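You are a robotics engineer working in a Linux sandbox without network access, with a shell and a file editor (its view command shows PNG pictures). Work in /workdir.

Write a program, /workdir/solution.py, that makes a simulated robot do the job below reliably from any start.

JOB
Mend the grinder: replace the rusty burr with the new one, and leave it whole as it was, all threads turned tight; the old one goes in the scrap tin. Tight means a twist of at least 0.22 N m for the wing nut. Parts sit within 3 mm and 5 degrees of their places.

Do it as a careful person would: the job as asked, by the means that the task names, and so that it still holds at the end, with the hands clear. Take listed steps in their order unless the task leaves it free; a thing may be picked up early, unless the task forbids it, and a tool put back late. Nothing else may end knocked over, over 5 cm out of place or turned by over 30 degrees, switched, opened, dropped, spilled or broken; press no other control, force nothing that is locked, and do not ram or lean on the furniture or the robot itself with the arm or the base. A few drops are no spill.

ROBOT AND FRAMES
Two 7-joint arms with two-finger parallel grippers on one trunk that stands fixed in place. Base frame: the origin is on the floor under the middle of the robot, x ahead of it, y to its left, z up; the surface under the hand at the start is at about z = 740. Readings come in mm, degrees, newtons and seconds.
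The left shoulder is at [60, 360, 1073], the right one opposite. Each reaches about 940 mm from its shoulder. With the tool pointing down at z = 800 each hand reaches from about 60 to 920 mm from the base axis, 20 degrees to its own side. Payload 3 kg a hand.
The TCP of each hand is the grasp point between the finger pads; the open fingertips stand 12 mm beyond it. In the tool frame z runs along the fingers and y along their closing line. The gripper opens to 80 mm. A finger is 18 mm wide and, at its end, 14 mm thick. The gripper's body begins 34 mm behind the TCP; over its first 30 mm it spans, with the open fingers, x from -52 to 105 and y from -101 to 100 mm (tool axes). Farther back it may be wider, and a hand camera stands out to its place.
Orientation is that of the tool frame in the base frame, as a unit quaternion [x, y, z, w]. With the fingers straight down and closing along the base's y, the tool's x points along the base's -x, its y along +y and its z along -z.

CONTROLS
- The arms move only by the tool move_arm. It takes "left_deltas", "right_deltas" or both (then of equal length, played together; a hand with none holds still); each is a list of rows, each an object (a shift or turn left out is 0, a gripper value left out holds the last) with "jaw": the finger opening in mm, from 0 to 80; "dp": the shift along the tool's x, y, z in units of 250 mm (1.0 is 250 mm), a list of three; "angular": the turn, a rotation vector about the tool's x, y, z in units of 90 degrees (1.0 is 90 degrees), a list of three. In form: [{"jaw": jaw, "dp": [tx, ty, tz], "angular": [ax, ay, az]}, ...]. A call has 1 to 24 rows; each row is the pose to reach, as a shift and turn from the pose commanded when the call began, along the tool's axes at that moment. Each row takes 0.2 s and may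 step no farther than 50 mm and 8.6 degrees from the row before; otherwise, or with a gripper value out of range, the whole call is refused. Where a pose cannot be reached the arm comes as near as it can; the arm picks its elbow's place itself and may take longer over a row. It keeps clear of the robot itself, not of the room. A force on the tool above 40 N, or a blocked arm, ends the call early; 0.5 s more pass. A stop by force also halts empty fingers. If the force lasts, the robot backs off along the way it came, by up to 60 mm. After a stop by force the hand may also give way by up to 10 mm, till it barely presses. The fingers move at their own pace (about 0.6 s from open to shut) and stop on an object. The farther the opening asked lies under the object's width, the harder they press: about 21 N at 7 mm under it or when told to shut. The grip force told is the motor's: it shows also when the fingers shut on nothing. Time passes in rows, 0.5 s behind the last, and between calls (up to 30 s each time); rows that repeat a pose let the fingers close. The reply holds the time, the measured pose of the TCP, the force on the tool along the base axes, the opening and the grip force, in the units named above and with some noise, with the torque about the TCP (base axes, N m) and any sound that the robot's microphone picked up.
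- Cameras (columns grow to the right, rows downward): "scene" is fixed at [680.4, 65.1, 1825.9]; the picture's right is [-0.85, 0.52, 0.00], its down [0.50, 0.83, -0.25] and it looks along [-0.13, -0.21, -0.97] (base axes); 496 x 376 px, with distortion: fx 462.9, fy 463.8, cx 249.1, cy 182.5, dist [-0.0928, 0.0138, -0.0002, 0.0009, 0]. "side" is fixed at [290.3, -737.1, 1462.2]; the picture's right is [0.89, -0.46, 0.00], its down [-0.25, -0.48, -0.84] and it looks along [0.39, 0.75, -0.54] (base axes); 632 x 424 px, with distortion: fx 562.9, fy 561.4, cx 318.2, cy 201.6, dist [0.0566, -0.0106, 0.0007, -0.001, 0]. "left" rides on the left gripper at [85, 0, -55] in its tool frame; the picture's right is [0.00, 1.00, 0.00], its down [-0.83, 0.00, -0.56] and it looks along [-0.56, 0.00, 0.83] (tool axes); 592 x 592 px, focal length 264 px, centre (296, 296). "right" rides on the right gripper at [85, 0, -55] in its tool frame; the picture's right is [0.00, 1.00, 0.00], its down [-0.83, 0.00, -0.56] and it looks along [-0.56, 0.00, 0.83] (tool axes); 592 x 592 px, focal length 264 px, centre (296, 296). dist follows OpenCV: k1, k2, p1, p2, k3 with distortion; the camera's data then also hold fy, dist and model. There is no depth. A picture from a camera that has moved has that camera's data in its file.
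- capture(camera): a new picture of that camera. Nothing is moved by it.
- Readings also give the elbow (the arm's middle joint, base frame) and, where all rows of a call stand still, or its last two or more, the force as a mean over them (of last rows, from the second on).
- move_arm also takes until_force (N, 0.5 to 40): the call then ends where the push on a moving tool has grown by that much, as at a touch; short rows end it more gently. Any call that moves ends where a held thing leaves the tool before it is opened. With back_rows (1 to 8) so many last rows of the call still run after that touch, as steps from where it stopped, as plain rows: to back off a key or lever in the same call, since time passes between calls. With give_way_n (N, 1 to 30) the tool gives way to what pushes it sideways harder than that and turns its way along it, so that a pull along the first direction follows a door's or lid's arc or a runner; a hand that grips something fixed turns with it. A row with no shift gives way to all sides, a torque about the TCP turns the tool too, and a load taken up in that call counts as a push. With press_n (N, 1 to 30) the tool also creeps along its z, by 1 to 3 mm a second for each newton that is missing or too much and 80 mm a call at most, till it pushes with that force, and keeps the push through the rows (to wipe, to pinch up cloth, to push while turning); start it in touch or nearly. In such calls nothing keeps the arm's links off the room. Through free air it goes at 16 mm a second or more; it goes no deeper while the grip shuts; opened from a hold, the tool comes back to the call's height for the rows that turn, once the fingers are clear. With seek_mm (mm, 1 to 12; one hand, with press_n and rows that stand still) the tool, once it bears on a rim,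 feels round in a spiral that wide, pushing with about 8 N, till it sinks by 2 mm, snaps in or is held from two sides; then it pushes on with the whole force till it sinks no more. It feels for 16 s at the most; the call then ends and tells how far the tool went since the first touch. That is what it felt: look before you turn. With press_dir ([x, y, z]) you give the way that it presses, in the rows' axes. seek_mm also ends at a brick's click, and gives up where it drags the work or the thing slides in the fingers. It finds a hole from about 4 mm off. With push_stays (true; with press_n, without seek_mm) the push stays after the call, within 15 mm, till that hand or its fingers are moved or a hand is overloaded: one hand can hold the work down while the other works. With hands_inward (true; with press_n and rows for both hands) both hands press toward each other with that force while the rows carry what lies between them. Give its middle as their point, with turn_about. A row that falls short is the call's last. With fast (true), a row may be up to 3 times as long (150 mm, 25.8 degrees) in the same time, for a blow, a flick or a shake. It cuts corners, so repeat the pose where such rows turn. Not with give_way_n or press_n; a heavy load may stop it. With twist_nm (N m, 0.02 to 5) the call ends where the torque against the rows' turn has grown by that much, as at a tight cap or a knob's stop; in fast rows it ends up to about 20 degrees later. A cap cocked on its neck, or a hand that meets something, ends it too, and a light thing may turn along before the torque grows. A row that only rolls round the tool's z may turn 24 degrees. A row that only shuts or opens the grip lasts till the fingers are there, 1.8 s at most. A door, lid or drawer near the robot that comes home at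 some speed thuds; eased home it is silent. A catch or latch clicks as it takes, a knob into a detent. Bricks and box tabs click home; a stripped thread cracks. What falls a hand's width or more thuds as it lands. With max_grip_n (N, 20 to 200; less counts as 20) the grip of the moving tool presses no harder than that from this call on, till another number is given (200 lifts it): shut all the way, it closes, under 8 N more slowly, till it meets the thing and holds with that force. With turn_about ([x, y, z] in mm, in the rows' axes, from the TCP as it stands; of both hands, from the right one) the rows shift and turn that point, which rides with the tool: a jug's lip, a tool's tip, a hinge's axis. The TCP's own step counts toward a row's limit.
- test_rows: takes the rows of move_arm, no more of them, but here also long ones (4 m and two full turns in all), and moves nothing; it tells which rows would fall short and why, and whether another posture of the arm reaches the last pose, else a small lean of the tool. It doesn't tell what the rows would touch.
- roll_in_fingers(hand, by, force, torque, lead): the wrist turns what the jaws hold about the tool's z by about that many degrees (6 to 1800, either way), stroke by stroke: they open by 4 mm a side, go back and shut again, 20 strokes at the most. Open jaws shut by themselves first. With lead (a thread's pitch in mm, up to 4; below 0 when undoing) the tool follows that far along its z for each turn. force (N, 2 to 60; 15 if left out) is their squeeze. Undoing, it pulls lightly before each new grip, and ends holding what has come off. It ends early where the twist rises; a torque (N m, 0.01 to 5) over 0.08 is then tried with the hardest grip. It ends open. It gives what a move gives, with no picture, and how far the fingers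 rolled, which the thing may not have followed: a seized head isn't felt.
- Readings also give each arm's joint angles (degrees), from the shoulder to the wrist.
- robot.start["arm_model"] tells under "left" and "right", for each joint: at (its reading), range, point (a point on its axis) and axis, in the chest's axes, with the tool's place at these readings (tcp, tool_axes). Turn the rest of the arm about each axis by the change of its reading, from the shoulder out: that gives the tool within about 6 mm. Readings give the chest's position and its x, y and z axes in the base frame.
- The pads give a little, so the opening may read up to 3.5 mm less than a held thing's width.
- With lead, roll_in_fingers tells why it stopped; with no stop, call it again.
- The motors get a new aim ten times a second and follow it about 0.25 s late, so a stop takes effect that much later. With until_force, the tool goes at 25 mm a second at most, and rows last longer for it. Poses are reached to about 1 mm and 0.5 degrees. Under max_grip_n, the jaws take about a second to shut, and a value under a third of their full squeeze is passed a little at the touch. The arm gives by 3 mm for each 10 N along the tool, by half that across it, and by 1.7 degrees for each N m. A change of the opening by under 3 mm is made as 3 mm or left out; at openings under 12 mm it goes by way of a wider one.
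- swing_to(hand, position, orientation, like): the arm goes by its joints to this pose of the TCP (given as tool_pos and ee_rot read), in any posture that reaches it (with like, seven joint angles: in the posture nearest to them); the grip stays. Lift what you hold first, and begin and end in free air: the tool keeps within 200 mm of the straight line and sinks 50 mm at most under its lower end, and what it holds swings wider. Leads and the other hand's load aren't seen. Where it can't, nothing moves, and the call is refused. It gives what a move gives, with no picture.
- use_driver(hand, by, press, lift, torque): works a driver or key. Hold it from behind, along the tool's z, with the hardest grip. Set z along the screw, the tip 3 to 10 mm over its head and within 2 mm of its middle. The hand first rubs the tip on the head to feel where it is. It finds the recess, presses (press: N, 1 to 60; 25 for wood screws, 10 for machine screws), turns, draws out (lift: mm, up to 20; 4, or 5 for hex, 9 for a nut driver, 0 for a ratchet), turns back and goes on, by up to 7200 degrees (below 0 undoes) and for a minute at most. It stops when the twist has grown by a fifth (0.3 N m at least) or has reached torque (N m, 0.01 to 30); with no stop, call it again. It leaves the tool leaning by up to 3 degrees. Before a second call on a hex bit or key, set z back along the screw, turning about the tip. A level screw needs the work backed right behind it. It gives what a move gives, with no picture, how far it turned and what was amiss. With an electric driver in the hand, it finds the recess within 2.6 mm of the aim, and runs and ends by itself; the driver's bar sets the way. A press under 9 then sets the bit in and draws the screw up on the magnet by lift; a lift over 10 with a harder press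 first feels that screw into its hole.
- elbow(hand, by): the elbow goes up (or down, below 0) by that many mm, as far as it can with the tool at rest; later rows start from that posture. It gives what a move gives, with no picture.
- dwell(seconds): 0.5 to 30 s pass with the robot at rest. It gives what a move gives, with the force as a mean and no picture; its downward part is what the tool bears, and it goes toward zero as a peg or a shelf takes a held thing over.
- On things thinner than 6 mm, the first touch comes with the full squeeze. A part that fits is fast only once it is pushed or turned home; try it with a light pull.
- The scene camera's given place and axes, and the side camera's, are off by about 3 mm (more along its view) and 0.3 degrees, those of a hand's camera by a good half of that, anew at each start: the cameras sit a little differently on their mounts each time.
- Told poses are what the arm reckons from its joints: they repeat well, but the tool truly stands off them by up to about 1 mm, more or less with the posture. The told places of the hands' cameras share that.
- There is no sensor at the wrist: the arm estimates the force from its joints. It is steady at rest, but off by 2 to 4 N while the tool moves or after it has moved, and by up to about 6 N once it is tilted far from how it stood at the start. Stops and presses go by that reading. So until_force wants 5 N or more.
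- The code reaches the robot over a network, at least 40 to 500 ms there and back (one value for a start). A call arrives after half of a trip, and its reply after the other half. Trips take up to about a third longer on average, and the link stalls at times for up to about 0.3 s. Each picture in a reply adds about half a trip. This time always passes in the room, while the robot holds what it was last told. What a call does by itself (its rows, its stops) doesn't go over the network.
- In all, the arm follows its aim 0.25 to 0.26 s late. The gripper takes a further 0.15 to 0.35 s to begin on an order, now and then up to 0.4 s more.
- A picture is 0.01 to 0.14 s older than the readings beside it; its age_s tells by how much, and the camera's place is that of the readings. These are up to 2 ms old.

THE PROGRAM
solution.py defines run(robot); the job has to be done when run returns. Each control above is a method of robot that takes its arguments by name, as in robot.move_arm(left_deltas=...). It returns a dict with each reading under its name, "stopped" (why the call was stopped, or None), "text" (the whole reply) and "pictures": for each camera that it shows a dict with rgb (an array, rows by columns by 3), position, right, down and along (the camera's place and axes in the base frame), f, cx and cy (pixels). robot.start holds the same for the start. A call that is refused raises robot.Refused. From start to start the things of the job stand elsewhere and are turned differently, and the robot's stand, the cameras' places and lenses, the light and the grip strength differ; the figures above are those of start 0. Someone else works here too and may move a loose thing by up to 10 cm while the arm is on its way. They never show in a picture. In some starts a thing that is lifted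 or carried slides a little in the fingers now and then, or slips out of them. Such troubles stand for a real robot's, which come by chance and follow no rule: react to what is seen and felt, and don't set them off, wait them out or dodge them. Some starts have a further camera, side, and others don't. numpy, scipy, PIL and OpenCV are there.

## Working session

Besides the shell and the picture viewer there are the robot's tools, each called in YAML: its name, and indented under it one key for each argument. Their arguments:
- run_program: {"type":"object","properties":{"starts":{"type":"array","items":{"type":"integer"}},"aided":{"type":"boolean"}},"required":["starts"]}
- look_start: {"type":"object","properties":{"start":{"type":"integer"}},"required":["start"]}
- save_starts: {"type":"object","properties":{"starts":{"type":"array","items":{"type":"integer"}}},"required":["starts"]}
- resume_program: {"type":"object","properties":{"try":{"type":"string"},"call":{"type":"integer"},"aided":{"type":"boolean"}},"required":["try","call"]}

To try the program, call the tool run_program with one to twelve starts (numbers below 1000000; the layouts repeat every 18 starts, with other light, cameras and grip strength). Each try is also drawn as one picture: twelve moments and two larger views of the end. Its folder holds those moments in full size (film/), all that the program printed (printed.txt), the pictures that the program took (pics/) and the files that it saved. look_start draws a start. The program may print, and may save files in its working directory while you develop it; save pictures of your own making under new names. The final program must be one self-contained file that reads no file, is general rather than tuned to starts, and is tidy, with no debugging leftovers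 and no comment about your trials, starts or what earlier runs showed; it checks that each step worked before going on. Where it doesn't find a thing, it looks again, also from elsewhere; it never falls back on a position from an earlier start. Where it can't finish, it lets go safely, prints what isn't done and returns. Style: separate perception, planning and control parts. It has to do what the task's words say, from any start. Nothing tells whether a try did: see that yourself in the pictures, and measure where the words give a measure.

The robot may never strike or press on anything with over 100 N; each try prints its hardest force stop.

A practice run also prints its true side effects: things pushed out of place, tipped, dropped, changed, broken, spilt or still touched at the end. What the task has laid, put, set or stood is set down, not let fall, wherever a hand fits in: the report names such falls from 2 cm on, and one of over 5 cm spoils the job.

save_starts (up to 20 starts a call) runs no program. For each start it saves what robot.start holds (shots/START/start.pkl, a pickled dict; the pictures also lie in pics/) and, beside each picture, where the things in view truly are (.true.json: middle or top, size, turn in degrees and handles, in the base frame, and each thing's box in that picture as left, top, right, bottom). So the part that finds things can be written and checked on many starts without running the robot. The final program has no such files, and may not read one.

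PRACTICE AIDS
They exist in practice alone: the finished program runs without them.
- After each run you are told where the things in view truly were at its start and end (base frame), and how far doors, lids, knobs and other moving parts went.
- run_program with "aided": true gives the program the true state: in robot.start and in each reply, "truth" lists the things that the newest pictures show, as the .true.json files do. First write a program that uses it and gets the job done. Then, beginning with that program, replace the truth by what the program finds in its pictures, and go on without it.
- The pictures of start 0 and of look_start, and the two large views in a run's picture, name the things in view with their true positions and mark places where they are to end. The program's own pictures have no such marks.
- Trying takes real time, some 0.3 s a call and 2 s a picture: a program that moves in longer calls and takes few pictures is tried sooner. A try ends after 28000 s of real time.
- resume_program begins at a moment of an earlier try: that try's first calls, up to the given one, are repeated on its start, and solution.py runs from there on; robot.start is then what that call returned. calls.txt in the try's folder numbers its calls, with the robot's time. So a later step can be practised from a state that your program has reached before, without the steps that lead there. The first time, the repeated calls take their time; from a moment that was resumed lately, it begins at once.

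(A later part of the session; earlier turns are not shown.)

```bash
cd /workdir && cat src/a_*.py src/b_*.py src/c_*.py
```

```text
"""Mend the grinder: strip it, put the rusty burr in the scrap tin, fit the new one and rebuild it.

Lengths are in mm and angles in degrees. A pose is a 4 x 4 matrix in the robot's base frame.
The file has five parts: geometry, perception, planning, control and the job itself.
"""
import itertools
from functools import cached_property, partial
from typing import NamedTuple

import cv2
import numpy as np
from scipy.spatial import ConvexHull, cKDTree
from scipy.spatial.distance import cdist
from scipy.spatial.transform import Rotation


class Failed(Exception):
    """A step cannot be done."""


class Retry(Exception):
    """A step went wrong in a way that another attempt can put right."""


class Slip(Retry):
    """The fingers have closed in on the part that they held."""


# ======================================================================================
# Geometry: poses, solids and the shapes of the things
# ======================================================================================

DOWN = np.array([0.0, 0.0, -1.0])


def shift(x=0.0, y=0.0, z=0.0):
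    pose = np.eye(4)
    pose[:3, 3] = x, y, z
    return pose


def turn(x=0.0, y=0.0, z=0.0):
    """The pose for a rotation vector."""
    pose = np.eye(4)
    pose[:3, :3] = Rotation.from_rotvec([x, y, z], degrees=True).as_matrix()
    return pose


def inverse(pose):
    return np.linalg.inv(pose)


def carry(pose, points):
    return np.asarray(points, float) @ pose[:3, :3].T + pose[:3, 3]


def placed(pose, position):
    """The same orientation at another position."""
    pose = pose.copy()
    pose[:3, 3] = position
    return pose


def rotation_vector(pose):
    return Rotation.from_matrix(pose[:3, :3]).as_rotvec(degrees=True)


def yaw_of(pose):
    return np.degrees(np.arctan2(pose[1, 0], pose[0, 0]))


def tilt_of(pose):
    return np.degrees(np.arccos(np.clip(pose[2, 2], -1, 1)))


def upright(pose):
    return placed(turn(z=yaw_of(pose)), pose[:3, 3])


def wrap(angle, period=360.0):
    return (angle + period / 2) % period - period / 2


def unit(vectors):
    return vectors / (np.linalg.norm(vectors, axis=-1, keepdims=True) + 1e-12)


def angle_between(a, b):
    return np.degrees(np.arccos(np.clip((a * b).sum(-1), -1, 1)))


def along_line(a, b, spacing):
    """Evenly spaced points between a and b, the ends left out."""
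    count = max(1, int(round(np.linalg.norm(np.subtract(b, a)) / spacing)))
    return a + np.outer((np.arange(count) + 0.5) / count, np.subtract(b, a))


class Round:
    """A solid of revolution about z; its profile lists (radius, height) from the foot up."""

    def __init__(self, *profile, at=(0, 0), smooth=False):
        self.radii, self.heights = np.array(profile, float).T
        self.centre = np.array([*at, 0.0])
        self.smooth = smooth
        self.corners = np.vstack([self.circle(radius, height, 8)[0] for radius, height in profile])

    def holds(self, points, margin):
        x, y, z = np.moveaxis(points - self.centre, -1, 0)
        radius = np.interp(z, self.heights, self.radii) + margin
        return (z > self.heights[0] - margin) & (z < self.heights[-1] + margin) & (np.hypot(x, y) < radius)

    def circle(self, radius, height, spacing):
        angles = np.linspace(0, 2 * np.pi, max(12, int(2 * np.pi * radius / spacing)), endpoint=False)
        cos, sin = np.cos(angles), np.sin(angles)
        return self.centre + np.c_[radius * cos, radius * sin, height + 0 * cos], np.c_[-sin, cos, 0 * cos]

    def edges(self, eye, spacing):
        """The rims and the outline seen from the eye, as pairs of points and their directions."""
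        profile = list(zip(self.radii, self.heights))
        found = [] if self.smooth else [self.circle(*rim, spacing) for rim in profile]
        x, y, z = eye - self.centre
        for (r0, z0), (r1, z1) in zip(profile, profile[1:]):
            cosine = (r0 + (r1 - r0) / (z1 - z0) * (z - z0)) / np.hypot(x, y) if z1 > z0 else 1
            if abs(cosine) < 1:
                for angle in np.arctan2(y, x) + np.arccos(cosine) * np.array([-1, 1]):
                    a, b = ([r * np.cos(angle), r * np.sin(angle), h] for r, h in ((r0, z0), (r1, z1)))
                    points = self.centre + along_line(a, b, spacing)
                    found.append((points, np.tile(unit(np.subtract(b, a)), (len(points), 1))))
        return found

    def skin(self, spacing):
        profile = np.r_[[[0, self.heights[0]]], np.c_[self.radii, self.heights], [[0, self.heights[-1]]]]
        rims = np.vstack([profile[1:-1]] + [along_line(a, b, spacing) for a, b in zip(profile, profile[1:])])
        return np.vstack([self.circle(*rim, spacing)[0] for rim in rims])


class Convex:
    """The convex solid round some corners."""

    def __init__(self, corners):
        self.corners = np.array(corners, float)
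        hull = ConvexHull(self.corners)
        self.planes = np.unique(hull.equations.round(6), axis=0)
        self.facets = self.corners[hull.simplices]
        self.creases = [self.corners[np.intersect1d(hull.simplices[a], hull.simplices[b])]
                        for a, others in enumerate(hull.neighbors) for b in others
                        if a < b and hull.equations[a, :3] @ hull.equations[b, :3] < 0.999]

    def holds(self, points, margin):
        return (points @ self.planes[:, :3].T + self.planes[:, 3] < margin).all(-1)

    def edges(self, eye, spacing):
        lines = [(along_line(a, b, spacing), unit(b - a)) for a, b in self.creases]
        return [(points, np.tile(direction, (len(points), 1))) for points, direction in lines]

    def skin(self, spacing):
        points = np.vstack([self.corners] + [along_line(a, end, spacing / 2) for a, b, c in self.facets
                                             for end in along_line(b, c, spacing / 2)])
        cells = np.unique((points // spacing).astype(int), axis=0, return_index=True)[1]
        return np.vstack([self.corners, points[cells]])


def block(xs, ys, zs):
    return Convex(list(itertools.product(xs, ys, zs)))


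def square(side, zs):
    return block((-side / 2, side / 2), (-side / 2, side / 2), zs)


def chamfered(*levels):
    """A box with its upright edges cut off; each level is a length, a width and a height."""
    return Convex([(x * (length / 2 - a), y * (width / 2 - b), height) for length, width, height in levels
                   for x in (-1, 1) for y in (-1, 1) for a, b in ((4, 0), (0, 4))])


def slab(outline, thickness):
    """An outline in x and z, drawn out along y."""
    return Convex([(x, y, z) for x, z in outline for y in (-thickness / 2, thickness / 2)])


class Shape:
    """Solids with hollows cut out of them. The origin is the middle of the foot."""

    def __init__(self, solids, hollows=(), period=0, grain=6.0, lies=()):
        self.solids, self.hollows = list(solids), list(hollows)
        self.period = period            # the turn after which it looks the same; 0 if it is round
        self.grain = grain
        self.corners = np.vstack([solid.corners for solid in self.solids])
        # Its poses at rest on a level surface: upright, and tipped over by each rotation vector in lies.
        self.rests = [self.grounded(turn(*tipped), 0.0) for tipped in [(0, 0), *lies]]

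    def lowest(self, pose):
        return (self.corners @ pose[2, :3]).min() + pose[2, 3]

    def grounded(self, pose, height):
        """The pose, raised or lowered until the shape's lowest point is at the height."""
        return shift(z=height - self.lowest(pose)) @ pose

    @cached_property
    def skin(self):
        points = np.vstack([solid.skin(self.grain) for solid in self.solids + self.hollows])
        around = np.array(list(itertools.product((-0.6, 0, 0.6), repeat=3)))
        return points[self.holds(points[:, None] + around).any(1)] if self.hollows else points

    @cached_property
    def middle(self):
        return (self.skin.min(0) + self.skin.max(0)) / 2

    @cached_property
    def radius(self):
        return np.linalg.norm(self.skin - self.middle, axis=1).max()

    @cached_property
    def height(self):
        return self.skin[:, 2].max()

    @cached_property
    def falls(self):
        """A lookup of directions that may point down, and the one that does so once the shape has toppled from each."""
        cells = np.array(list(itertools.product(*map(np.linspace, self.skin.min(0), self.skin.max(0), [31] * 3))))
        levers = self.corners[ConvexHull(self.corners).vertices] - cells[self.holds(cells)].mean(0)
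        heights, angles = np.linspace(-1, 1, 4000), np.arange(4000) * np.pi * (3 - 5 ** 0.5)
        radii = np.sqrt(1 - heights ** 2)
        starts = downs = np.c_[radii * np.cos(angles), radii * np.sin(angles), heights]
        for step in np.geomspace(0.1, 0.002, 200):
            lever = levers[(downs @ levers.T).argmax(1)]
            downs = unit(downs - step * unit(lever - downs * (lever * downs).sum(1, keepdims=True)))
        return cKDTree(starts), downs

    def topple(self, downs):
        """The directions in the shape's frame that point down at rest, if it is let go with these pointing down."""
        starts, ends = self.falls
        return ends[starts.query(downs)[1]]

    def toppled(self, pose, height):
        """The pose at rest on a surface at the height, if it is let go there in the given pose."""
        rest = carry(placed(pose, 0), self.topple(-pose[2, :3]))
        tipping = turn(*unit(np.cross(rest, DOWN)) * angle_between(rest, DOWN))
        middle = carry(pose, self.middle)
        return self.grounded(shift(*middle) @ tipping @ shift(*-middle) @ pose, height)

    def holds(self, points):
        inside = np.any([solid.holds(points, -0.15) for solid in self.solids], axis=0)
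        for hollow in self.hollows:
            inside &= ~hollow.holds(points, 0.15)
        return inside

    def touches(self, points, margin):
        """Whether any of the points is within the margin of the solids."""
        points = points[np.linalg.norm(points - self.middle, axis=1) < self.radius + margin]
        return len(points) > 0 and any(solid.holds(points, margin).any() for solid in self.solids)

    def edges(self, eye, spacing):
        pieces = [piece for solid in self.solids + self.hollows for piece in solid.edges(eye, spacing)]
        return np.vstack([piece[0] for piece in pieces]), np.vstack([piece[1] for piece in pieces])

    def hides(self, points, eye):
        """Which of the points lie behind the shape as the eye sees them (all in the shape's frame)."""
        rays = unit(eye - points)
        offsets = self.middle - points
        nearest = (offsets * rays).sum(1)
        chord = np.sqrt(np.maximum(self.radius ** 2 - (offsets ** 2).sum(1) + nearest ** 2, 0))
        first = np.maximum(nearest - chord, 0)
        last = np.minimum(nearest + chord, np.linalg.norm(eye - points, axis=1))
        crossing = last > first
        steps = first[crossing, None] + np.outer((last - first)[crossing], np.linspace(0, 1, 48) ** 1.4)
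        hidden = np.zeros(len(points), bool)
        hidden[crossing] = self.holds(points[crossing, None] + steps[..., None] * rays[crossing, None]).any(1)
        return hidden


WING = [(8, 1), (22.8, 10), (22.8, 21.8), (15.6, 21.8), (8, 13)]
NUT = Shape([Round((10.5, 0), (10.5, 14)), slab(WING, 5.8), slab([(-x, z) for x, z in WING], 5.8)],
            [Round((5.1, 0), (5.1, 14))], period=180, grain=3, lies=[(87, 23), (87, -23), (134, 0), (180, 0)])
BUSH = Shape([Round((14, 0), (14, 8))], [Round((5.8, 0), (5.8, 8))], grain=3, lies=[(90, 0)])
KNOB = Round((7, 7), (8.5, 16), (11, 28), (12, 35), (11.7, 39), (10.5, 43), (8, 46.5), (4, 48.5), (1, 49),
             at=(68, 0), smooth=True)
CRANK = Shape([square(29, (0, 13)), block((14.5, 78), (-7.6, 7.6), (0, 7)), KNOB],
              [square(17.6, (0, 13))], period=360, grain=4, lies=[(84, 9), (-84, 9), (0, 156)])
BELL = Shape([Round((39, 0), (39, 36.2), (27, 36.2), (27, 82))],
             [Round((34.5, 0), (34.5, 32), (22.2, 32), (22.2, 82))], lies=[(90, 0), (105, 0), (180, 0)])
RUNNER = Shape([Round((26, 0), (26, 11), (12.3, 11), (12.3, 75.2)), square(17, (75.2, 88))],
               [square(10.8, (0, 88))], period=90, grain=4, lies=[(102, 0), (71, 71)])
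BURR = Shape([Round((27, 0), (27, 13))], [Round((5.4, 0), (5.4, 13))], grain=4, lies=[(90, 0)])
SPOUT = Convex([(x, y, z + rise) for x in (-11.5, 11.5) for y, z in ((-38, 47), (-86, 29)) for rise in (0, 9)])
BASE = Shape([block((-58.7, 58.7), (-44, 44), (0, 9.5)), Round((35, 10), (26, 30), (27, 38), (41, 48), smooth=True),
              Round((40.8, 48), (40.8, 60), (33.3, 60), (33.3, 63.6)), SPOUT], period=360)
SPINDLE = Shape([Round((4.85, 64), (4.85, 181), (3.9, 182))], grain=3)
TIN = Shape([chamfered((118, 98, 0), (118, 98, 24.5))], [chamfered((112, 92, 4), (106, 86, 24.5))], period=180, grain=4)
LEAFLET = Shape([Convex([(x, y, z) for x in (-210, 210) for y, z in ((-96, 0), (39, 265), (45, 0))])],
                period=360, grain=14)

# The hand, in the tool frame; a finger's origin is on the face of its pad.
PAD = Shape([block((-9, 8.7), (-0.15, 8.95), (-5.5, 9.6))])
FINGER = Shape([block((-9, 9), (0.5, 14), (-5.5, 11)),
                Convex([(x, y, z) for x in (-10, 10)
                        for y, z in ((8, -5.5), (15, -5.5), (31, -22), (38, -36), (15, -36), (15, -17))])])
PALM = Shape([slab([(side * x, z) for side in (-1, 1)
                    for x, z in ((19, -34), (25, -60), (32, -100), (32, -137))], 204)])
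WRIST = Shape([block((-52, -20), (-25, 25), (-82, -42)), slab([(74, -62), (96, -47), (111, -69), (89, -84)], 30),
               slab([(30, -90), (80, -62), (89, -80), (30, -107)], 16), Round((48, -290), (48, -107))])
CAMERA_MOUNT = shift(85, 0, -55) @ turn(y=-34.3) @ turn(z=90)


def pads(gap):
    return [(PAD, turn(z=side) @ shift(y=gap / 2)) for side in (0, 180)]


def hand_pieces(tool, gap):
    """The shapes of the hand with their poses."""
    return [(FINGER, tool @ local) for _, local in pads(gap)] + [(PALM, tool), (WRIST, tool)]
```

```bash
cd /workdir && cat src/d_*.py src/e_*.py
```

```text
# ======================================================================================
# Perception: pictures, and fitting the shapes to the edges in them
# ======================================================================================

class View:
    """A picture from a hand's camera, with the camera's pose on the tool and the tool's pose."""

    def __init__(self, picture, mount, tool=np.eye(4), screens=()):
        self.picture, self.image, self.focal = picture, picture['rgb'], picture['f']
        self.mount, self.tool, self.camera = mount, tool, tool @ mount
        self.centre = np.array([picture['cx'], picture['cy']]) - 0.5
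        self.screens = list(screens)    # (shape, pose) of what stands in the way, such as the hand
        self.eye, self.size = self.camera[:3, 3], np.array(self.image.shape[1::-1])

    def from_tool(self):
        """The same view in the tool's frame, with only the fingers and the palm in the way."""
        hand = [(shape, inverse(self.tool) @ pose) for shape, pose in self.screens[:3]]
        return View(self.picture, self.mount, screens=hand)

    def project(self, points):
        local = carry(inverse(self.camera), points)
        return self.centre + self.focal * local[..., :2] / np.maximum(local[..., 2:], 1.0)

    def at_height(self, pixels, height):
        """Where the rays through the pixels meet a level plane."""
        rays = np.c_[(pixels - self.centre) / self.focal, np.ones(len(pixels))] @ self.camera[:3, :3].T
        return self.eye + rays * ((height - self.eye[2]) / np.minimum(rays[:, 2:], -1e-3))

    def shows(self, points, screens=()):
        """Which of the points are in the picture and not behind one of the screens."""
        pixels = self.project(points)
        shown = ((pixels > 4) & (pixels < self.size - 5)).all(1)
        for shape, pose in [*screens, *self.screens]:
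            back = inverse(pose)
            shown[shown] = ~shape.hides(carry(back, points[shown]), carry(back, self.eye))
        return shown

    def outline(self, shape, pose, screens=(), pixels_apart=3.0):
        """The shape's edges that show, as points and directions in the shape's own frame."""
        eye = carry(inverse(pose), self.eye)
        spacing = pixels_apart * np.linalg.norm(eye - shape.middle) / self.focal
        points, directions = shape.edges(eye, max(spacing, shape.radius / 40))
        shown = self.shows(carry(pose, points), [(shape, pose), *screens])
        return points[shown], directions[shown]

    def normals(self, points, directions):
        """The pixels of edge points and the directions across the edge there."""
        pixels = self.project(points)
        along = unit(self.project(points + 0.1 * directions) - pixels)
        return pixels, along[:, ::-1] * [1, -1]

    @cached_property
    def tones(self):
        lab = cv2.cvtColor(self.image.astype(np.float32) / 255, cv2.COLOR_RGB2Lab)
        return cv2.GaussianBlur(lab, (0, 0), 0.6)

    def steps(self, pixels, normals, reach):
        """Colour steps across each edge point within reach: their offsets and their weights (0 to 1)."""
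        offsets = np.arange(-reach - 1.5, reach + 1.6, 0.5)
        across = pixels[:, None] + offsets[:, None] * normals[:, None]
        along = normals[:, None, ::-1] * [1, -1]
        profile = sum(cv2.remap(self.tones, (across + side * along).astype(np.float32), None, cv2.INTER_CUBIC,
                                borderMode=cv2.BORDER_REPLICATE) for side in (-1.5, 0, 1.5)) / 3
        slope = np.linalg.norm(profile[:, 2:] - profile[:, :-2], axis=2)
        before, here, after = slope[:, :-2], slope[:, 1:-1], slope[:, 2:]
        peak = (here > before) & (here >= after)
        fine = 0.25 * (after - before) / np.where(peak, 2 * here - before - after, np.inf)
        return offsets[2:-2] + fine, peak * here ** 2 / (here ** 2 + 2.0 ** 2)

    @cached_property
    def edge_maps(self):
        """For eight directions, how much of an edge crosses each pixel (0 to 1, or a little below 0)."""
        tones = cv2.GaussianBlur(self.tones, (0, 0), 0.6)
        dx, dy = (cv2.Sobel(tones, cv2.CV_32F, *order, scale=1 / 8) for order in ((1, 0), (0, 1)))
        xx, xy, yy = (dx * dx).sum(2), (dx * dy).sum(2), (dy * dy).sum(2)
        angles = np.arange(8) * np.pi / 4
        return np.array([((xx - yy) * np.cos(a) + 2 * xy * np.sin(a)) / (xx + yy + 1.2 ** 2) for a in angles])

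    @cached_property
    def colours(self):
        """Masks of the colours that tell the things apart, judged against the table, which fills most of the view."""
        red, green, blue = np.moveaxis(np.log(cv2.GaussianBlur(self.image, (0, 0), 1.0) + 6.0), 2, 0)
        redder, bluer, lighter = (tone - np.median(tone[:len(tone) * 3 // 5])
                                  for tone in (red - green, blue - green, green))
        rough = np.abs(self.edge_maps[:2]).max(0) > 0.5
        table = (np.abs(redder) < 0.09) & (np.abs(bluer) < 0.16) & ~rough
        blue, red = (redder < -0.3) & (bluer > 0.65) & (lighter < -0.3), (redder > 0.6) & (bluer > 0.25)
        return {'table': table, 'blue': blue, 'red': red, 'other': ~(table | red | blue),
                'paper': (np.abs(redder) < 0.14) & (bluer > 0.22) & (lighter > -0.15)}

    def only(self, colour):
        """The view with nothing in it but the filled patches of one colour."""
        outlines = cv2.findContours(self.colours[colour].astype(np.uint8), cv2.RETR_EXTERNAL, cv2.CHAIN_APPROX_NONE)[0]
        image = cv2.drawContours(np.zeros(self.image.shape, np.uint8), outlines, -1, (255, 255, 255), cv2.FILLED)
        return View({**self.picture, 'rgb': cv2.GaussianBlur(image, (0, 0), 1.5)}, self.mount, self.tool, self.screens)

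    def covered(self, pieces):
        """The mask of the pixels on which the given shapes lie."""
        mask = np.zeros(self.image.shape[:2], np.uint8)
        for shape, pose in pieces:
            for solid in shape.solids:
                points = carry(pose, solid.corners)
                points = points[carry(inverse(self.camera), points)[:, 2] > 5]
                if len(points):
                    cv2.fillConvexPoly(mask, cv2.convexHull(self.project(points).round().astype(np.int32)), 1)
        return cv2.dilate(mask, np.ones((7, 7), np.uint8)) > 0

    def sample(self, mask, points):
        """The values of a mask where a grid of points is seen; 0 outside the picture."""
        return cv2.remap(mask.astype(np.float32), self.project(points).astype(np.float32), None, cv2.INTER_LINEAR)

    def ripple(self, pose, radii):
        """How much the lightness wavers along circles about a pose's z axis, as it does over radial grooves."""
        angles = np.radians(np.arange(0, 360, 2))
        points = carry(pose, [np.c_[radius * np.cos(angles), radius * np.sin(angles), 0 * angles] for radius in radii])
        lightness = self.sample(self.tones[..., 0], points)
        wavering = np.abs(lightness - np.roll(lightness, 3, axis=1))
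        return np.median(wavering.ravel()[self.shows(points.reshape(-1, 3))]) / np.median(lightness)


def moved(pose, change, pivot):
    """The pose after a shift and a turn (six numbers, base axes) about a point."""
    return shift(*(pivot + change[:3])) @ turn(*change[3:]) @ shift(*-pivot) @ pose


def refine(shapes, pose, views, slack, screens=(), reach=4.0, pivot=None):
    """Fit a rigid group of shapes to the edges near them.

    shapes: (shape, its pose in the group); slack: how far the group may be off, as six numbers
    (shift and turn in base axes) or as a 6 x 6 matrix whose columns are such changes.
    Returns the pose and the share of the edges that the pictures bear out.
    """
    slack = np.diag(slack) if np.ndim(slack) == 1 else slack
    pivot = pose[:3, 3].copy() if pivot is None else pivot
    start, amounts, support = pose, np.zeros(6), 0.0
    for width in np.geomspace(reach, 1.2, 3):
        group = [(shape, pose @ local) for shape, local in shapes]
        found = []
        for view, (index, (shape, local)) in itertools.product(views, enumerate(shapes)):
            others = [*group[:index], *group[index + 1:], *screens]
            points, directions = view.outline(shape, pose @ local, others)
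            if len(points):
                pixels, normals = view.normals(carry(pose @ local, points), directions @ (pose @ local)[:3, :3].T)
                found.append((view, carry(local, points), pixels, normals, *view.steps(pixels, normals, 2 * width)))
        if sum(len(entry[1]) for entry in found) < 12:
            return start, 0.0
        for spread in np.geomspace(width, width / 2, 4):
            nudged = [moved(start, slack @ (amounts + 1e-3 * axis), pivot) for axis in np.eye(6)]
            normal, gradient, hits = np.eye(6), -amounts, []
            for view, points, pixels, normals, offsets, weights in found:
                now, *then = (((view.project(carry(p, points)) - pixels) * normals).sum(1) for p in [pose, *nudged])
                jacobian = (np.transpose(then) - now[:, None]) / 1e-3
                misses = offsets - now[:, None]
                likely = weights * np.exp(-0.5 * (misses / spread) ** 2)
                trust = likely / (likely.sum(1, keepdims=True) + 0.3) / (2.0 * spread) ** 2
                normal = normal + jacobian.T @ (jacobian * trust.sum(1, keepdims=True))
                gradient = gradient + jacobian.T @ (trust * misses).sum(1)
                hits.append(likely.max(1))
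            amounts = amounts + np.linalg.solve(normal, gradient)
            pose = moved(start, slack @ amounts, pivot)
            support = np.concatenate(hits).mean()
    return pose, support


def edge_scores(group, views, offsets, screens=()):
    """For each of the shifts, how well the outlines of a group of placed shapes lie on edges (0 to 1)."""
    total, count = np.zeros(len(offsets)), 20
    for view, (index, (shape, pose)) in itertools.product(views, enumerate(group)):
        points, directions = view.outline(shape, pose, [*group[:index], *group[index + 1:], *screens], 5.0)
        points = carry(pose, points)
        normals = view.normals(points, directions @ pose[:3, :3].T)[1]
        bins = np.round(np.arctan2(normals[:, 1], normals[:, 0]) * 8 / np.pi).astype(int) % 8
        pixels = np.clip(view.project(points + offsets[:, None]).round().astype(int), 0, view.size - 1)
        total += view.edge_maps[bins, pixels[..., 1], pixels[..., 0]].sum(1)
        count += len(points)
    return total / count


def search(shapes, pose, views, radius, yaws, screens=(), plane=(0, 1)):
    """The shift within a radius along two axes, and the turn among the yaws, at which a group of shapes suits best.

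    Returns the score (0 to 1) and the pose.
    """
    pivot = carry(pose @ shapes[0][1], shapes[0][0].middle)
    step = 1.5 * min(np.linalg.norm(view.eye - pivot) / view.focal for view in views)
    line = np.arange(-np.ceil(radius / step), np.ceil(radius / step) + 1) * step
    offsets = np.array([(a, b) for a in line for b in line if np.hypot(a, b) <= radius + step]) @ np.eye(3)[list(plane)]
    best = (-1.0, pose)
    for yaw in yaws:
        turned = moved(pose, np.array([0, 0, 0, 0, 0, yaw]), pivot)
        scores = edge_scores([(shape, turned @ local) for shape, local in shapes], views, offsets, screens)
        if scores.max() > best[0]:
            best = (scores.max(), shift(*offsets[scores.argmax()]) @ turned)
    return best


def alone(shape):
    return [(shape, np.eye(4))]


def calibrate(picture, gap):
    """The pose of a hand's camera on the tool, from a picture of the wide open finger pads; None if they don't show."""
    views = [View(picture, CAMERA_MOUNT)]
    offsets = np.array(list(itertools.product(np.arange(-6, 6.1, 0.4), repeat=3)))
    error = shift(*offsets[edge_scores(pads(gap), views, offsets).argmax()])
    error, support = refine(pads(gap), error, views, [3, 3, 3, 0.05, 0.05, 0.15], reach=3.0)
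    return inverse(error) @ CAMERA_MOUNT if support > 0.2 else None


# How far a thing may be from where it is thought to be: three shifts and three turns.
ON_TABLE = [4, 4, 0.7, 0.1, 0.1, 4]
ASKEW = [4, 4, 4, 8, 8, 8]
ON_SPINDLE = [0.6, 0.6, 2, 2, 2, 4]
IN_FINGERS = [1.0, 0.3, 0.25, 0.3, 1.0, 0.3]
SLID = [4, 0.3, 4, 0.5, 10, 0.5]


class Thing:
    """Something in the room, and where it is believed to be."""

    def __init__(self, name, shape, seat=None, colour='other', seen=0.42):
        self.name, self.shape, self.colour = name, shape, colour
        self.seat = seat                # the height of its foot in the grinder
        self.seen = seen                # the share of its edges that must show for it to count as seen
        self.pose = None                # None while it is in a hand or its place is unknown
        self.lost_at = None

    @property
    def middle(self):
        return carry(self.pose, self.shape.middle)

    @property
    def stands(self):
        return tilt_of(self.pose) < 10

    def lose(self, pose):
        """Note that it was last known at this pose and has to be looked for."""
        self.pose, self.lost_at = None, pose


def best_turn(shape, pose, views, yaws, screens):
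    """The pose, turned about the shape's own axis by the one of the yaws that suits the views best."""
    return max((search(alone(shape), pose @ turn(z=yaw), views, 0, [0], screens) for yaw in yaws),
               key=lambda found: found[0])[1]


def in_fingers(shape, held, views):
    """The pose in the tool of a held shape that was last at held, and the support for it."""
    views = [view.from_tool() for view in views]
    still = refine(alone(shape), held, views, IN_FINGERS, reach=2.5, pivot=np.zeros(3))
    angles = range(-24, 25, 3) if still[1] > 0.5 else range(-60, 61, 3)
    starts = [search(alone(shape), turn(y=angle) @ held, views, 11, [0], plane=(0, 2)) for angle in angles]
    slid = refine(alone(shape), max(starts, key=lambda start: start[0])[1], views, SLID, reach=2.5, pivot=np.zeros(3))
    return slid if slid[1] > still[1] + 0.02 else still


def lying(shape, pose, views, screens):
    """Fit a loose shape near a pose: flat on the table if it can be, else propped up on something."""
    fits = []
    if tilt_of(pose) < 12:
        fits.append(refine(alone(shape), upright(pose), views, ON_TABLE, screens, reach=3.0))
    if len(shape.rests) > 1:
        pivot = carry(pose, shape.middle)
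        for reach in (5.0, 3.0):
            pose, support = refine(alone(shape), pose, views, ASKEW, screens, reach=reach, pivot=pivot)
        fits.append((pose, support - 0.05 * len(fits)))
    return max(fits, key=lambda fit: fit[1])


class World:
    """What is known of the table and the things on it."""

    CELL = 5.0
    CORNER = np.array([150.0, -800.0])
    CELLS = (200, 300)

    def __init__(self):
        self.table = 740.0
        self.bare = np.zeros(self.CELLS, bool)
        self.axis = None                # the foot of the spindle, turned as the crank was found
        self.base, self.spindle = Thing('grinder', BASE, 0, 'blue', 0.3), Thing('spindle', SPINDLE, 0)
        self.old_burr, self.new_burr = Thing('rusty burr', BURR, 64), Thing('new burr', BURR, 64)
        self.runner, self.bell = Thing('runner', RUNNER, 77), Thing('bell', BELL, 60)
        self.crank, self.bush = Thing('crank', CRANK, 152), Thing('bush', BUSH, 165)
        self.nut = Thing('wing nut', NUT, 173)
        self.tin = Thing('scrap tin', TIN, colour='red', seen=0.22)
        self.leaflet = Thing('leaflet', LEAFLET, colour='paper', seen=0.15)
        self.grinder = [self.base, self.spindle, self.old_burr, self.runner, self.bell, self.crank, self.bush, self.nut]
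        self.things = self.grinder + [self.new_burr, self.tin, self.leaflet]

    def obstacles(self, *left_out):
        return [thing for thing in self.things if thing.pose is not None and thing not in left_out]

    def pieces(self, *left_out):
        return [(thing.shape, thing.pose) for thing in self.obstacles(*left_out)]

    def on_grinder(self, pose):
        return np.linalg.norm((pose - self.axis)[:2, 3]) < 12

    def beside(self, pose):
        """The things that something at this pose lies on, in or under."""
        return [thing for thing in self.obstacles() if np.linalg.norm((thing.pose - pose)[:2, 3]) < 22]

    def seat_of(self, part):
        """Where a part belongs in the grinder. The crank follows the square on the runner."""
        if part is self.crank and self.runner.pose is not None:
            turned = wrap(yaw_of(self.runner.pose) - yaw_of(self.axis), 90)
            return placed(self.axis @ turn(z=turned), self.runner.pose[:3, 3] + [0, 0, part.seat - self.runner.seat])
        return self.spindle.pose @ shift(z=part.seat)

    def seated(self, part):
        """Whether a part is down in its place. Until the nut clamps them, all but the bell may sit a little askew."""
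        if part.pose is None:
            return False
        if part is self.crank and abs(wrap(yaw_of(part.pose) - yaw_of(self.axis))) > 4.5:
            return False
        play = 2.2 if part is self.bell else 4.5
        return np.abs(part.pose - self.axis @ shift(z=part.seat))[:3, 3].max() < play and tilt_of(part.pose) < 2 * play

    def grid(self):
        """The middles of the cells of the table's map."""
        cells = np.moveaxis(np.indices(self.CELLS), 0, -1) * self.CELL + self.CORNER
        return np.dstack([cells, np.full(self.CELLS, self.table)])

    def map_table(self, view):
        """Mark the cells where the view shows the bare table, or a known thing on it other than the leaflet."""
        bare = (view.colours['table'] | view.covered(self.pieces(self.leaflet))) & ~view.covered(view.screens)
        self.bare |= view.sample(bare, self.grid()) > 0.5

    def table_top(self):
        """The mask of the cells that lie within the outline of the table."""
        outlines = cv2.findContours(self.bare.astype(np.uint8), cv2.RETR_EXTERNAL, cv2.CHAIN_APPROX_SIMPLE)[0]
        return cv2.fillConvexPoly(np.zeros(self.CELLS, np.uint8), cv2.convexHull(max(outlines, key=cv2.contourArea)), 1)

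    def patches(self, thing, view):
        """Places where the view shows something of the thing's colour and size that no known thing explains."""
        places = self.grid() + [0, 0, min(thing.shape.height / 2, 25)]
        coloured = view.colours[thing.colour] & ~view.covered(view.screens)
        shown = view.sample(coloured & ~view.covered(self.pieces(thing)), places)
        if thing.lost_at is not None:   # it may have come to lie in the tin or on the grinder's foot
            shown += view.sample(coloured & ~view.covered(self.pieces(thing, self.tin, self.base)), places)
            shown *= np.where(self.bare, 0.5, 0.25)
        spread = thing.shape.radius / 2 / self.CELL
        near, far = (cv2.GaussianBlur(shown * self.table_top(), (0, 0), spread * scale) for scale in (0.8, 2.4))
        peaks = (near - far == cv2.dilate(near - far, np.ones((7, 7)))) & (near - far > 0.07)
        return list(places[peaks][np.argsort((far - near)[peaks])[:8]])

    def presence(self, thing, pose, view):
        """How far (0 to 1) the view bears out that something other than the table fills the thing's outline."""
        points = carry(pose, thing.shape.skin)
        filled = view.sample(~view.colours['table'], points[None])[0] * view.shows(points, self.pieces(thing))
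        return min(1.0, filled.mean() / 0.45)

    def candidates(self, thing, view, places, shapes=None):
        """Poses in which the view may show a thing that rests near one of the places, with scores; the best first."""
        shape, known, found = thing.shape, self.pieces(thing), []
        for place, rest in itertools.product(places, shape.rests):
            period = shape.period if tilt_of(rest) % 180 < 1 else 360
            pose = shift(*(place - carry(rest, shape.middle))[:2], self.table) @ rest
            yaws = np.arange(0, max(period, 1), 6)
            score, pose = search(shapes or alone(shape), pose, [view], 15 + shape.radius / 3, yaws, known)
            found.append((score * self.presence(thing, pose, view), pose))
        return sorted(found, key=lambda candidate: -candidate[0])

    def spot(self, thing, views, shapes=None):
        """Search the views for a thing that stands on the table; its pose or None."""
        found = [each for view in views for each in self.candidates(thing, view, self.patches(thing, view), shapes)]
        standing = [pose for _, pose in sorted(found, key=lambda candidate: -candidate[0]) if tilt_of(pose) < 1]
        fits = [refine(shapes or alone(thing.shape), pose, views, ON_TABLE, self.pieces(thing), reach=3.0)
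                for pose in standing[:5]]
        pose, support = max(fits, key=lambda fit: fit[1], default=(None, 0.0))
        return pose if support > thing.seen else None

    def leads(self, thing, view):
        """The places where the view may show a lost thing, the likeliest first; it is unlikely to have gone far."""
        rated = [(score * np.exp(-np.linalg.norm((pose - thing.lost_at)[:2, 3]) / 800), carry(pose, thing.shape.middle))
                 for score, pose in self.candidates(thing, view, self.patches(thing, view))]
        return [place for score, place in sorted(rated, key=lambda lead: -lead[0]) if score > thing.seen / 2]

    def locate(self, thing, views, place):
        """Work out from close views how a thing lies near a place; returns its pose and the support for that."""
        fits = []
        for view in views:
            for _, pose in self.candidates(thing, view, [place])[:3]:
                ray = view.eye - carry(pose, thing.shape.middle)
                starts = [shift(*ray * rise / ray[2]) @ pose for rise in (0, 8)]
                fits += [lying(thing.shape, start, views, self.pieces(thing)) for start in starts]
        fits = [(pose, support * np.mean([self.presence(thing, pose, view) for view in views]))
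                for pose, support in fits]
        pose, support = max(fits, key=lambda fit: fit[1])
        return self.right_side_up(thing, pose, views[-1]), support

    def right_side_up(self, thing, pose, view):
        """A ring's outline is the same either way up; the new burr's upper side is told by its grooves."""
        if thing.shape not in (BURR, BUSH):
            return pose
        flip = shift(z=thing.shape.height) @ turn(x=180)
        top = pose if tilt_of(pose) < 90 else pose @ flip
        if thing is not self.new_burr or tilt_of(top) > 45:
            return top
        return top if view.ripple(top @ shift(z=BURR.height), (15, 19, 23)) > 0.06 else top @ flip

    def spot_grinder(self, views):
        """Find the whole grinder."""
        body = alone(BASE) + [(BELL, shift(z=self.bell.seat)), (BUSH, shift(z=self.bush.seat))]
        pose = self.spot(self.base, views, body)
        if pose is not None:
            self.base.pose = self.axis = pose
            self.measure_grinder(views)

    def measure_grinder(self, views):
        """Fit the whole grinder, with the turns of its crank and its nut; it also tells the height of the table."""
        def best_turn_of(part, yaws):
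            pose = best_turn(part.shape, self.axis @ shift(z=part.seat), views, yaws, [])
            return turn(z=yaw_of(pose) - yaw_of(self.axis))

        turns = {self.base: best_turn_of(self.base, yaw_of(self.base.pose) - yaw_of(self.axis) + np.array([0, 180])),
                 self.crank: best_turn_of(self.crank, range(0, 360, 4)),
                 self.nut: best_turn_of(self.nut, range(0, 180, 4))}
        parts = [self.base, self.bell, self.crank, self.bush, self.nut]
        group = [(part.shape, shift(z=part.seat) @ turns.get(part, np.eye(4))) for part in parts]
        pose = upright(refine(group, self.axis, views, [4, 4, 4, 0.01, 0.01, 2])[0])
        for part in self.grinder:
            part.pose = pose @ shift(z=part.seat) @ turns.get(part, turns[self.crank])
        self.follow(self.crank, views)
        self.axis = self.spindle.pose = placed(turn(z=yaw_of(self.crank.pose)), pose[:3, 3])
        self.table = pose[2, 3]

    def spot_leaflet(self, views):
        """Find the leaflet, which stands near the grinder and faces the robot, by the outline of its paper."""
        views = [view.only('paper') for view in views]
        known = self.pieces(self.leaflet)
        rough = []
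        for view in views:
            rows, columns = np.nonzero((view.image[..., 0] > 0) & ~view.covered(known + view.screens))
            places = view.at_height(np.c_[columns, rows][::20], self.table + 80)
            rough += list(places[np.linalg.norm(places - self.base.middle, axis=1) < 450])
        if rough:
            pose = shift(*np.median(rough, axis=0)[:2], self.table) @ turn(z=-90)
            pose = search(alone(LEAFLET), pose, views, 150, np.arange(-30, 31, 3), known)[1]
            pose, support = refine(alone(LEAFLET), pose, views, [8, 8, 0.1, 0.01, 0.01, 2], known)
            self.leaflet.pose = pose if support > self.leaflet.seen else None

    def survey(self, views):
        """Find in the views what is still missing; returns the things that remain so."""
        for view in views:
            self.map_table(view)
        if self.base.pose is None:
            self.spot_grinder(views)
        if self.leaflet.pose is None and self.base.pose is not None:
            self.spot_leaflet(views)
        for thing in (self.tin, self.new_burr):
            if thing.pose is None:
                thing.pose = self.spot(thing, views)
        for view in views:
            self.map_table(view)
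        return [thing for thing in (self.base, self.leaflet, self.tin, self.new_burr) if thing.pose is None]

    def follow(self, thing, views):
        """Bring the pose of a thing up to date from views of its place; returns whether it is there."""
        shape, pose, known = thing.shape, thing.pose, self.pieces(thing)
        half = shape.period // 2
        if self.on_grinder(pose):
            pose = best_turn(shape, pose, views, range(-half, half + 1, 3), known)
            rises = np.outer(np.arange(-5, 5.1, 0.5), -DOWN)
            other = shift(*rises[edge_scores([(shape, pose)], views, rises, known).argmax()]) @ pose
            same, other = (refine(alone(shape), start, views, ON_SPINDLE, known, reach=3.0) for start in (pose, other))
            pose, support = other if other[1] > same[1] + 0.05 else same
        else:
            half = min(half, 45) if thing.stands and shape is not CRANK else 15
            pose = search(alone(shape), pose, views, 20, range(-half, half + 1, 3), known)[1]
            pose, support = lying(shape, pose, views, known)
        if support > thing.seen:
            thing.pose = upright(pose) if tilt_of(pose) < 2 else pose
        return support > thing.seen

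    def on_spindle(self, part, views):
        """Look whether a lost part is on the spindle, where the crank may hang askew; returns whether it is there."""
        known, half = self.pieces(part), part.shape.period // 2
        starts = []
        for rise, droop in itertools.product(range(0, 16, 3), (0, 8, 16) if part is self.crank else (0,)):
            for yaw in range(-half, half + 1, 4):
                pose = self.axis @ shift(z=part.seat + rise) @ turn(z=yaw) @ turn(y=droop)
                starts.append(search(alone(part.shape), pose, views[:2], 0, [0], known))
        starts.sort(key=lambda start: -start[0])
        fits = [refine(alone(part.shape), pose, views, ON_SPINDLE, known, reach=3.0) for _, pose in starts[:5]]
        pose, support = max(fits, key=lambda fit: fit[1])
        if support > part.seen:
            part.pose = pose
        return support > part.seen

    def on_bell(self, burr, views):
        """Look whether a lost burr lies on top of the bell; returns whether it does."""
        known = self.pieces(burr)
        pose = search(alone(BURR), upright(self.bell.pose) @ shift(z=BELL.height), views, 18, [0], known)[1]
        pose, support = refine(alone(BURR), pose, views, ON_TABLE, known, reach=3.0)
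        if support > burr.seen + 0.1:
            burr.pose = self.right_side_up(burr, upright(pose), views[-1])
        return burr.pose is not None

    def sight_spindle(self, views):
        """Measure the spindle as the arm reckons it in the posture from which the views were taken."""
        screens = self.pieces(self.spindle)
        pose, support = refine(alone(SPINDLE), self.axis, views, [1, 1, 0.7, 0.01, 0.01, 0.01], screens, reach=3.0,
                               pivot=carry(self.axis, [0, 0, SPINDLE.height]))
        self.spindle.pose = pose if support > self.spindle.seen else self.axis
```

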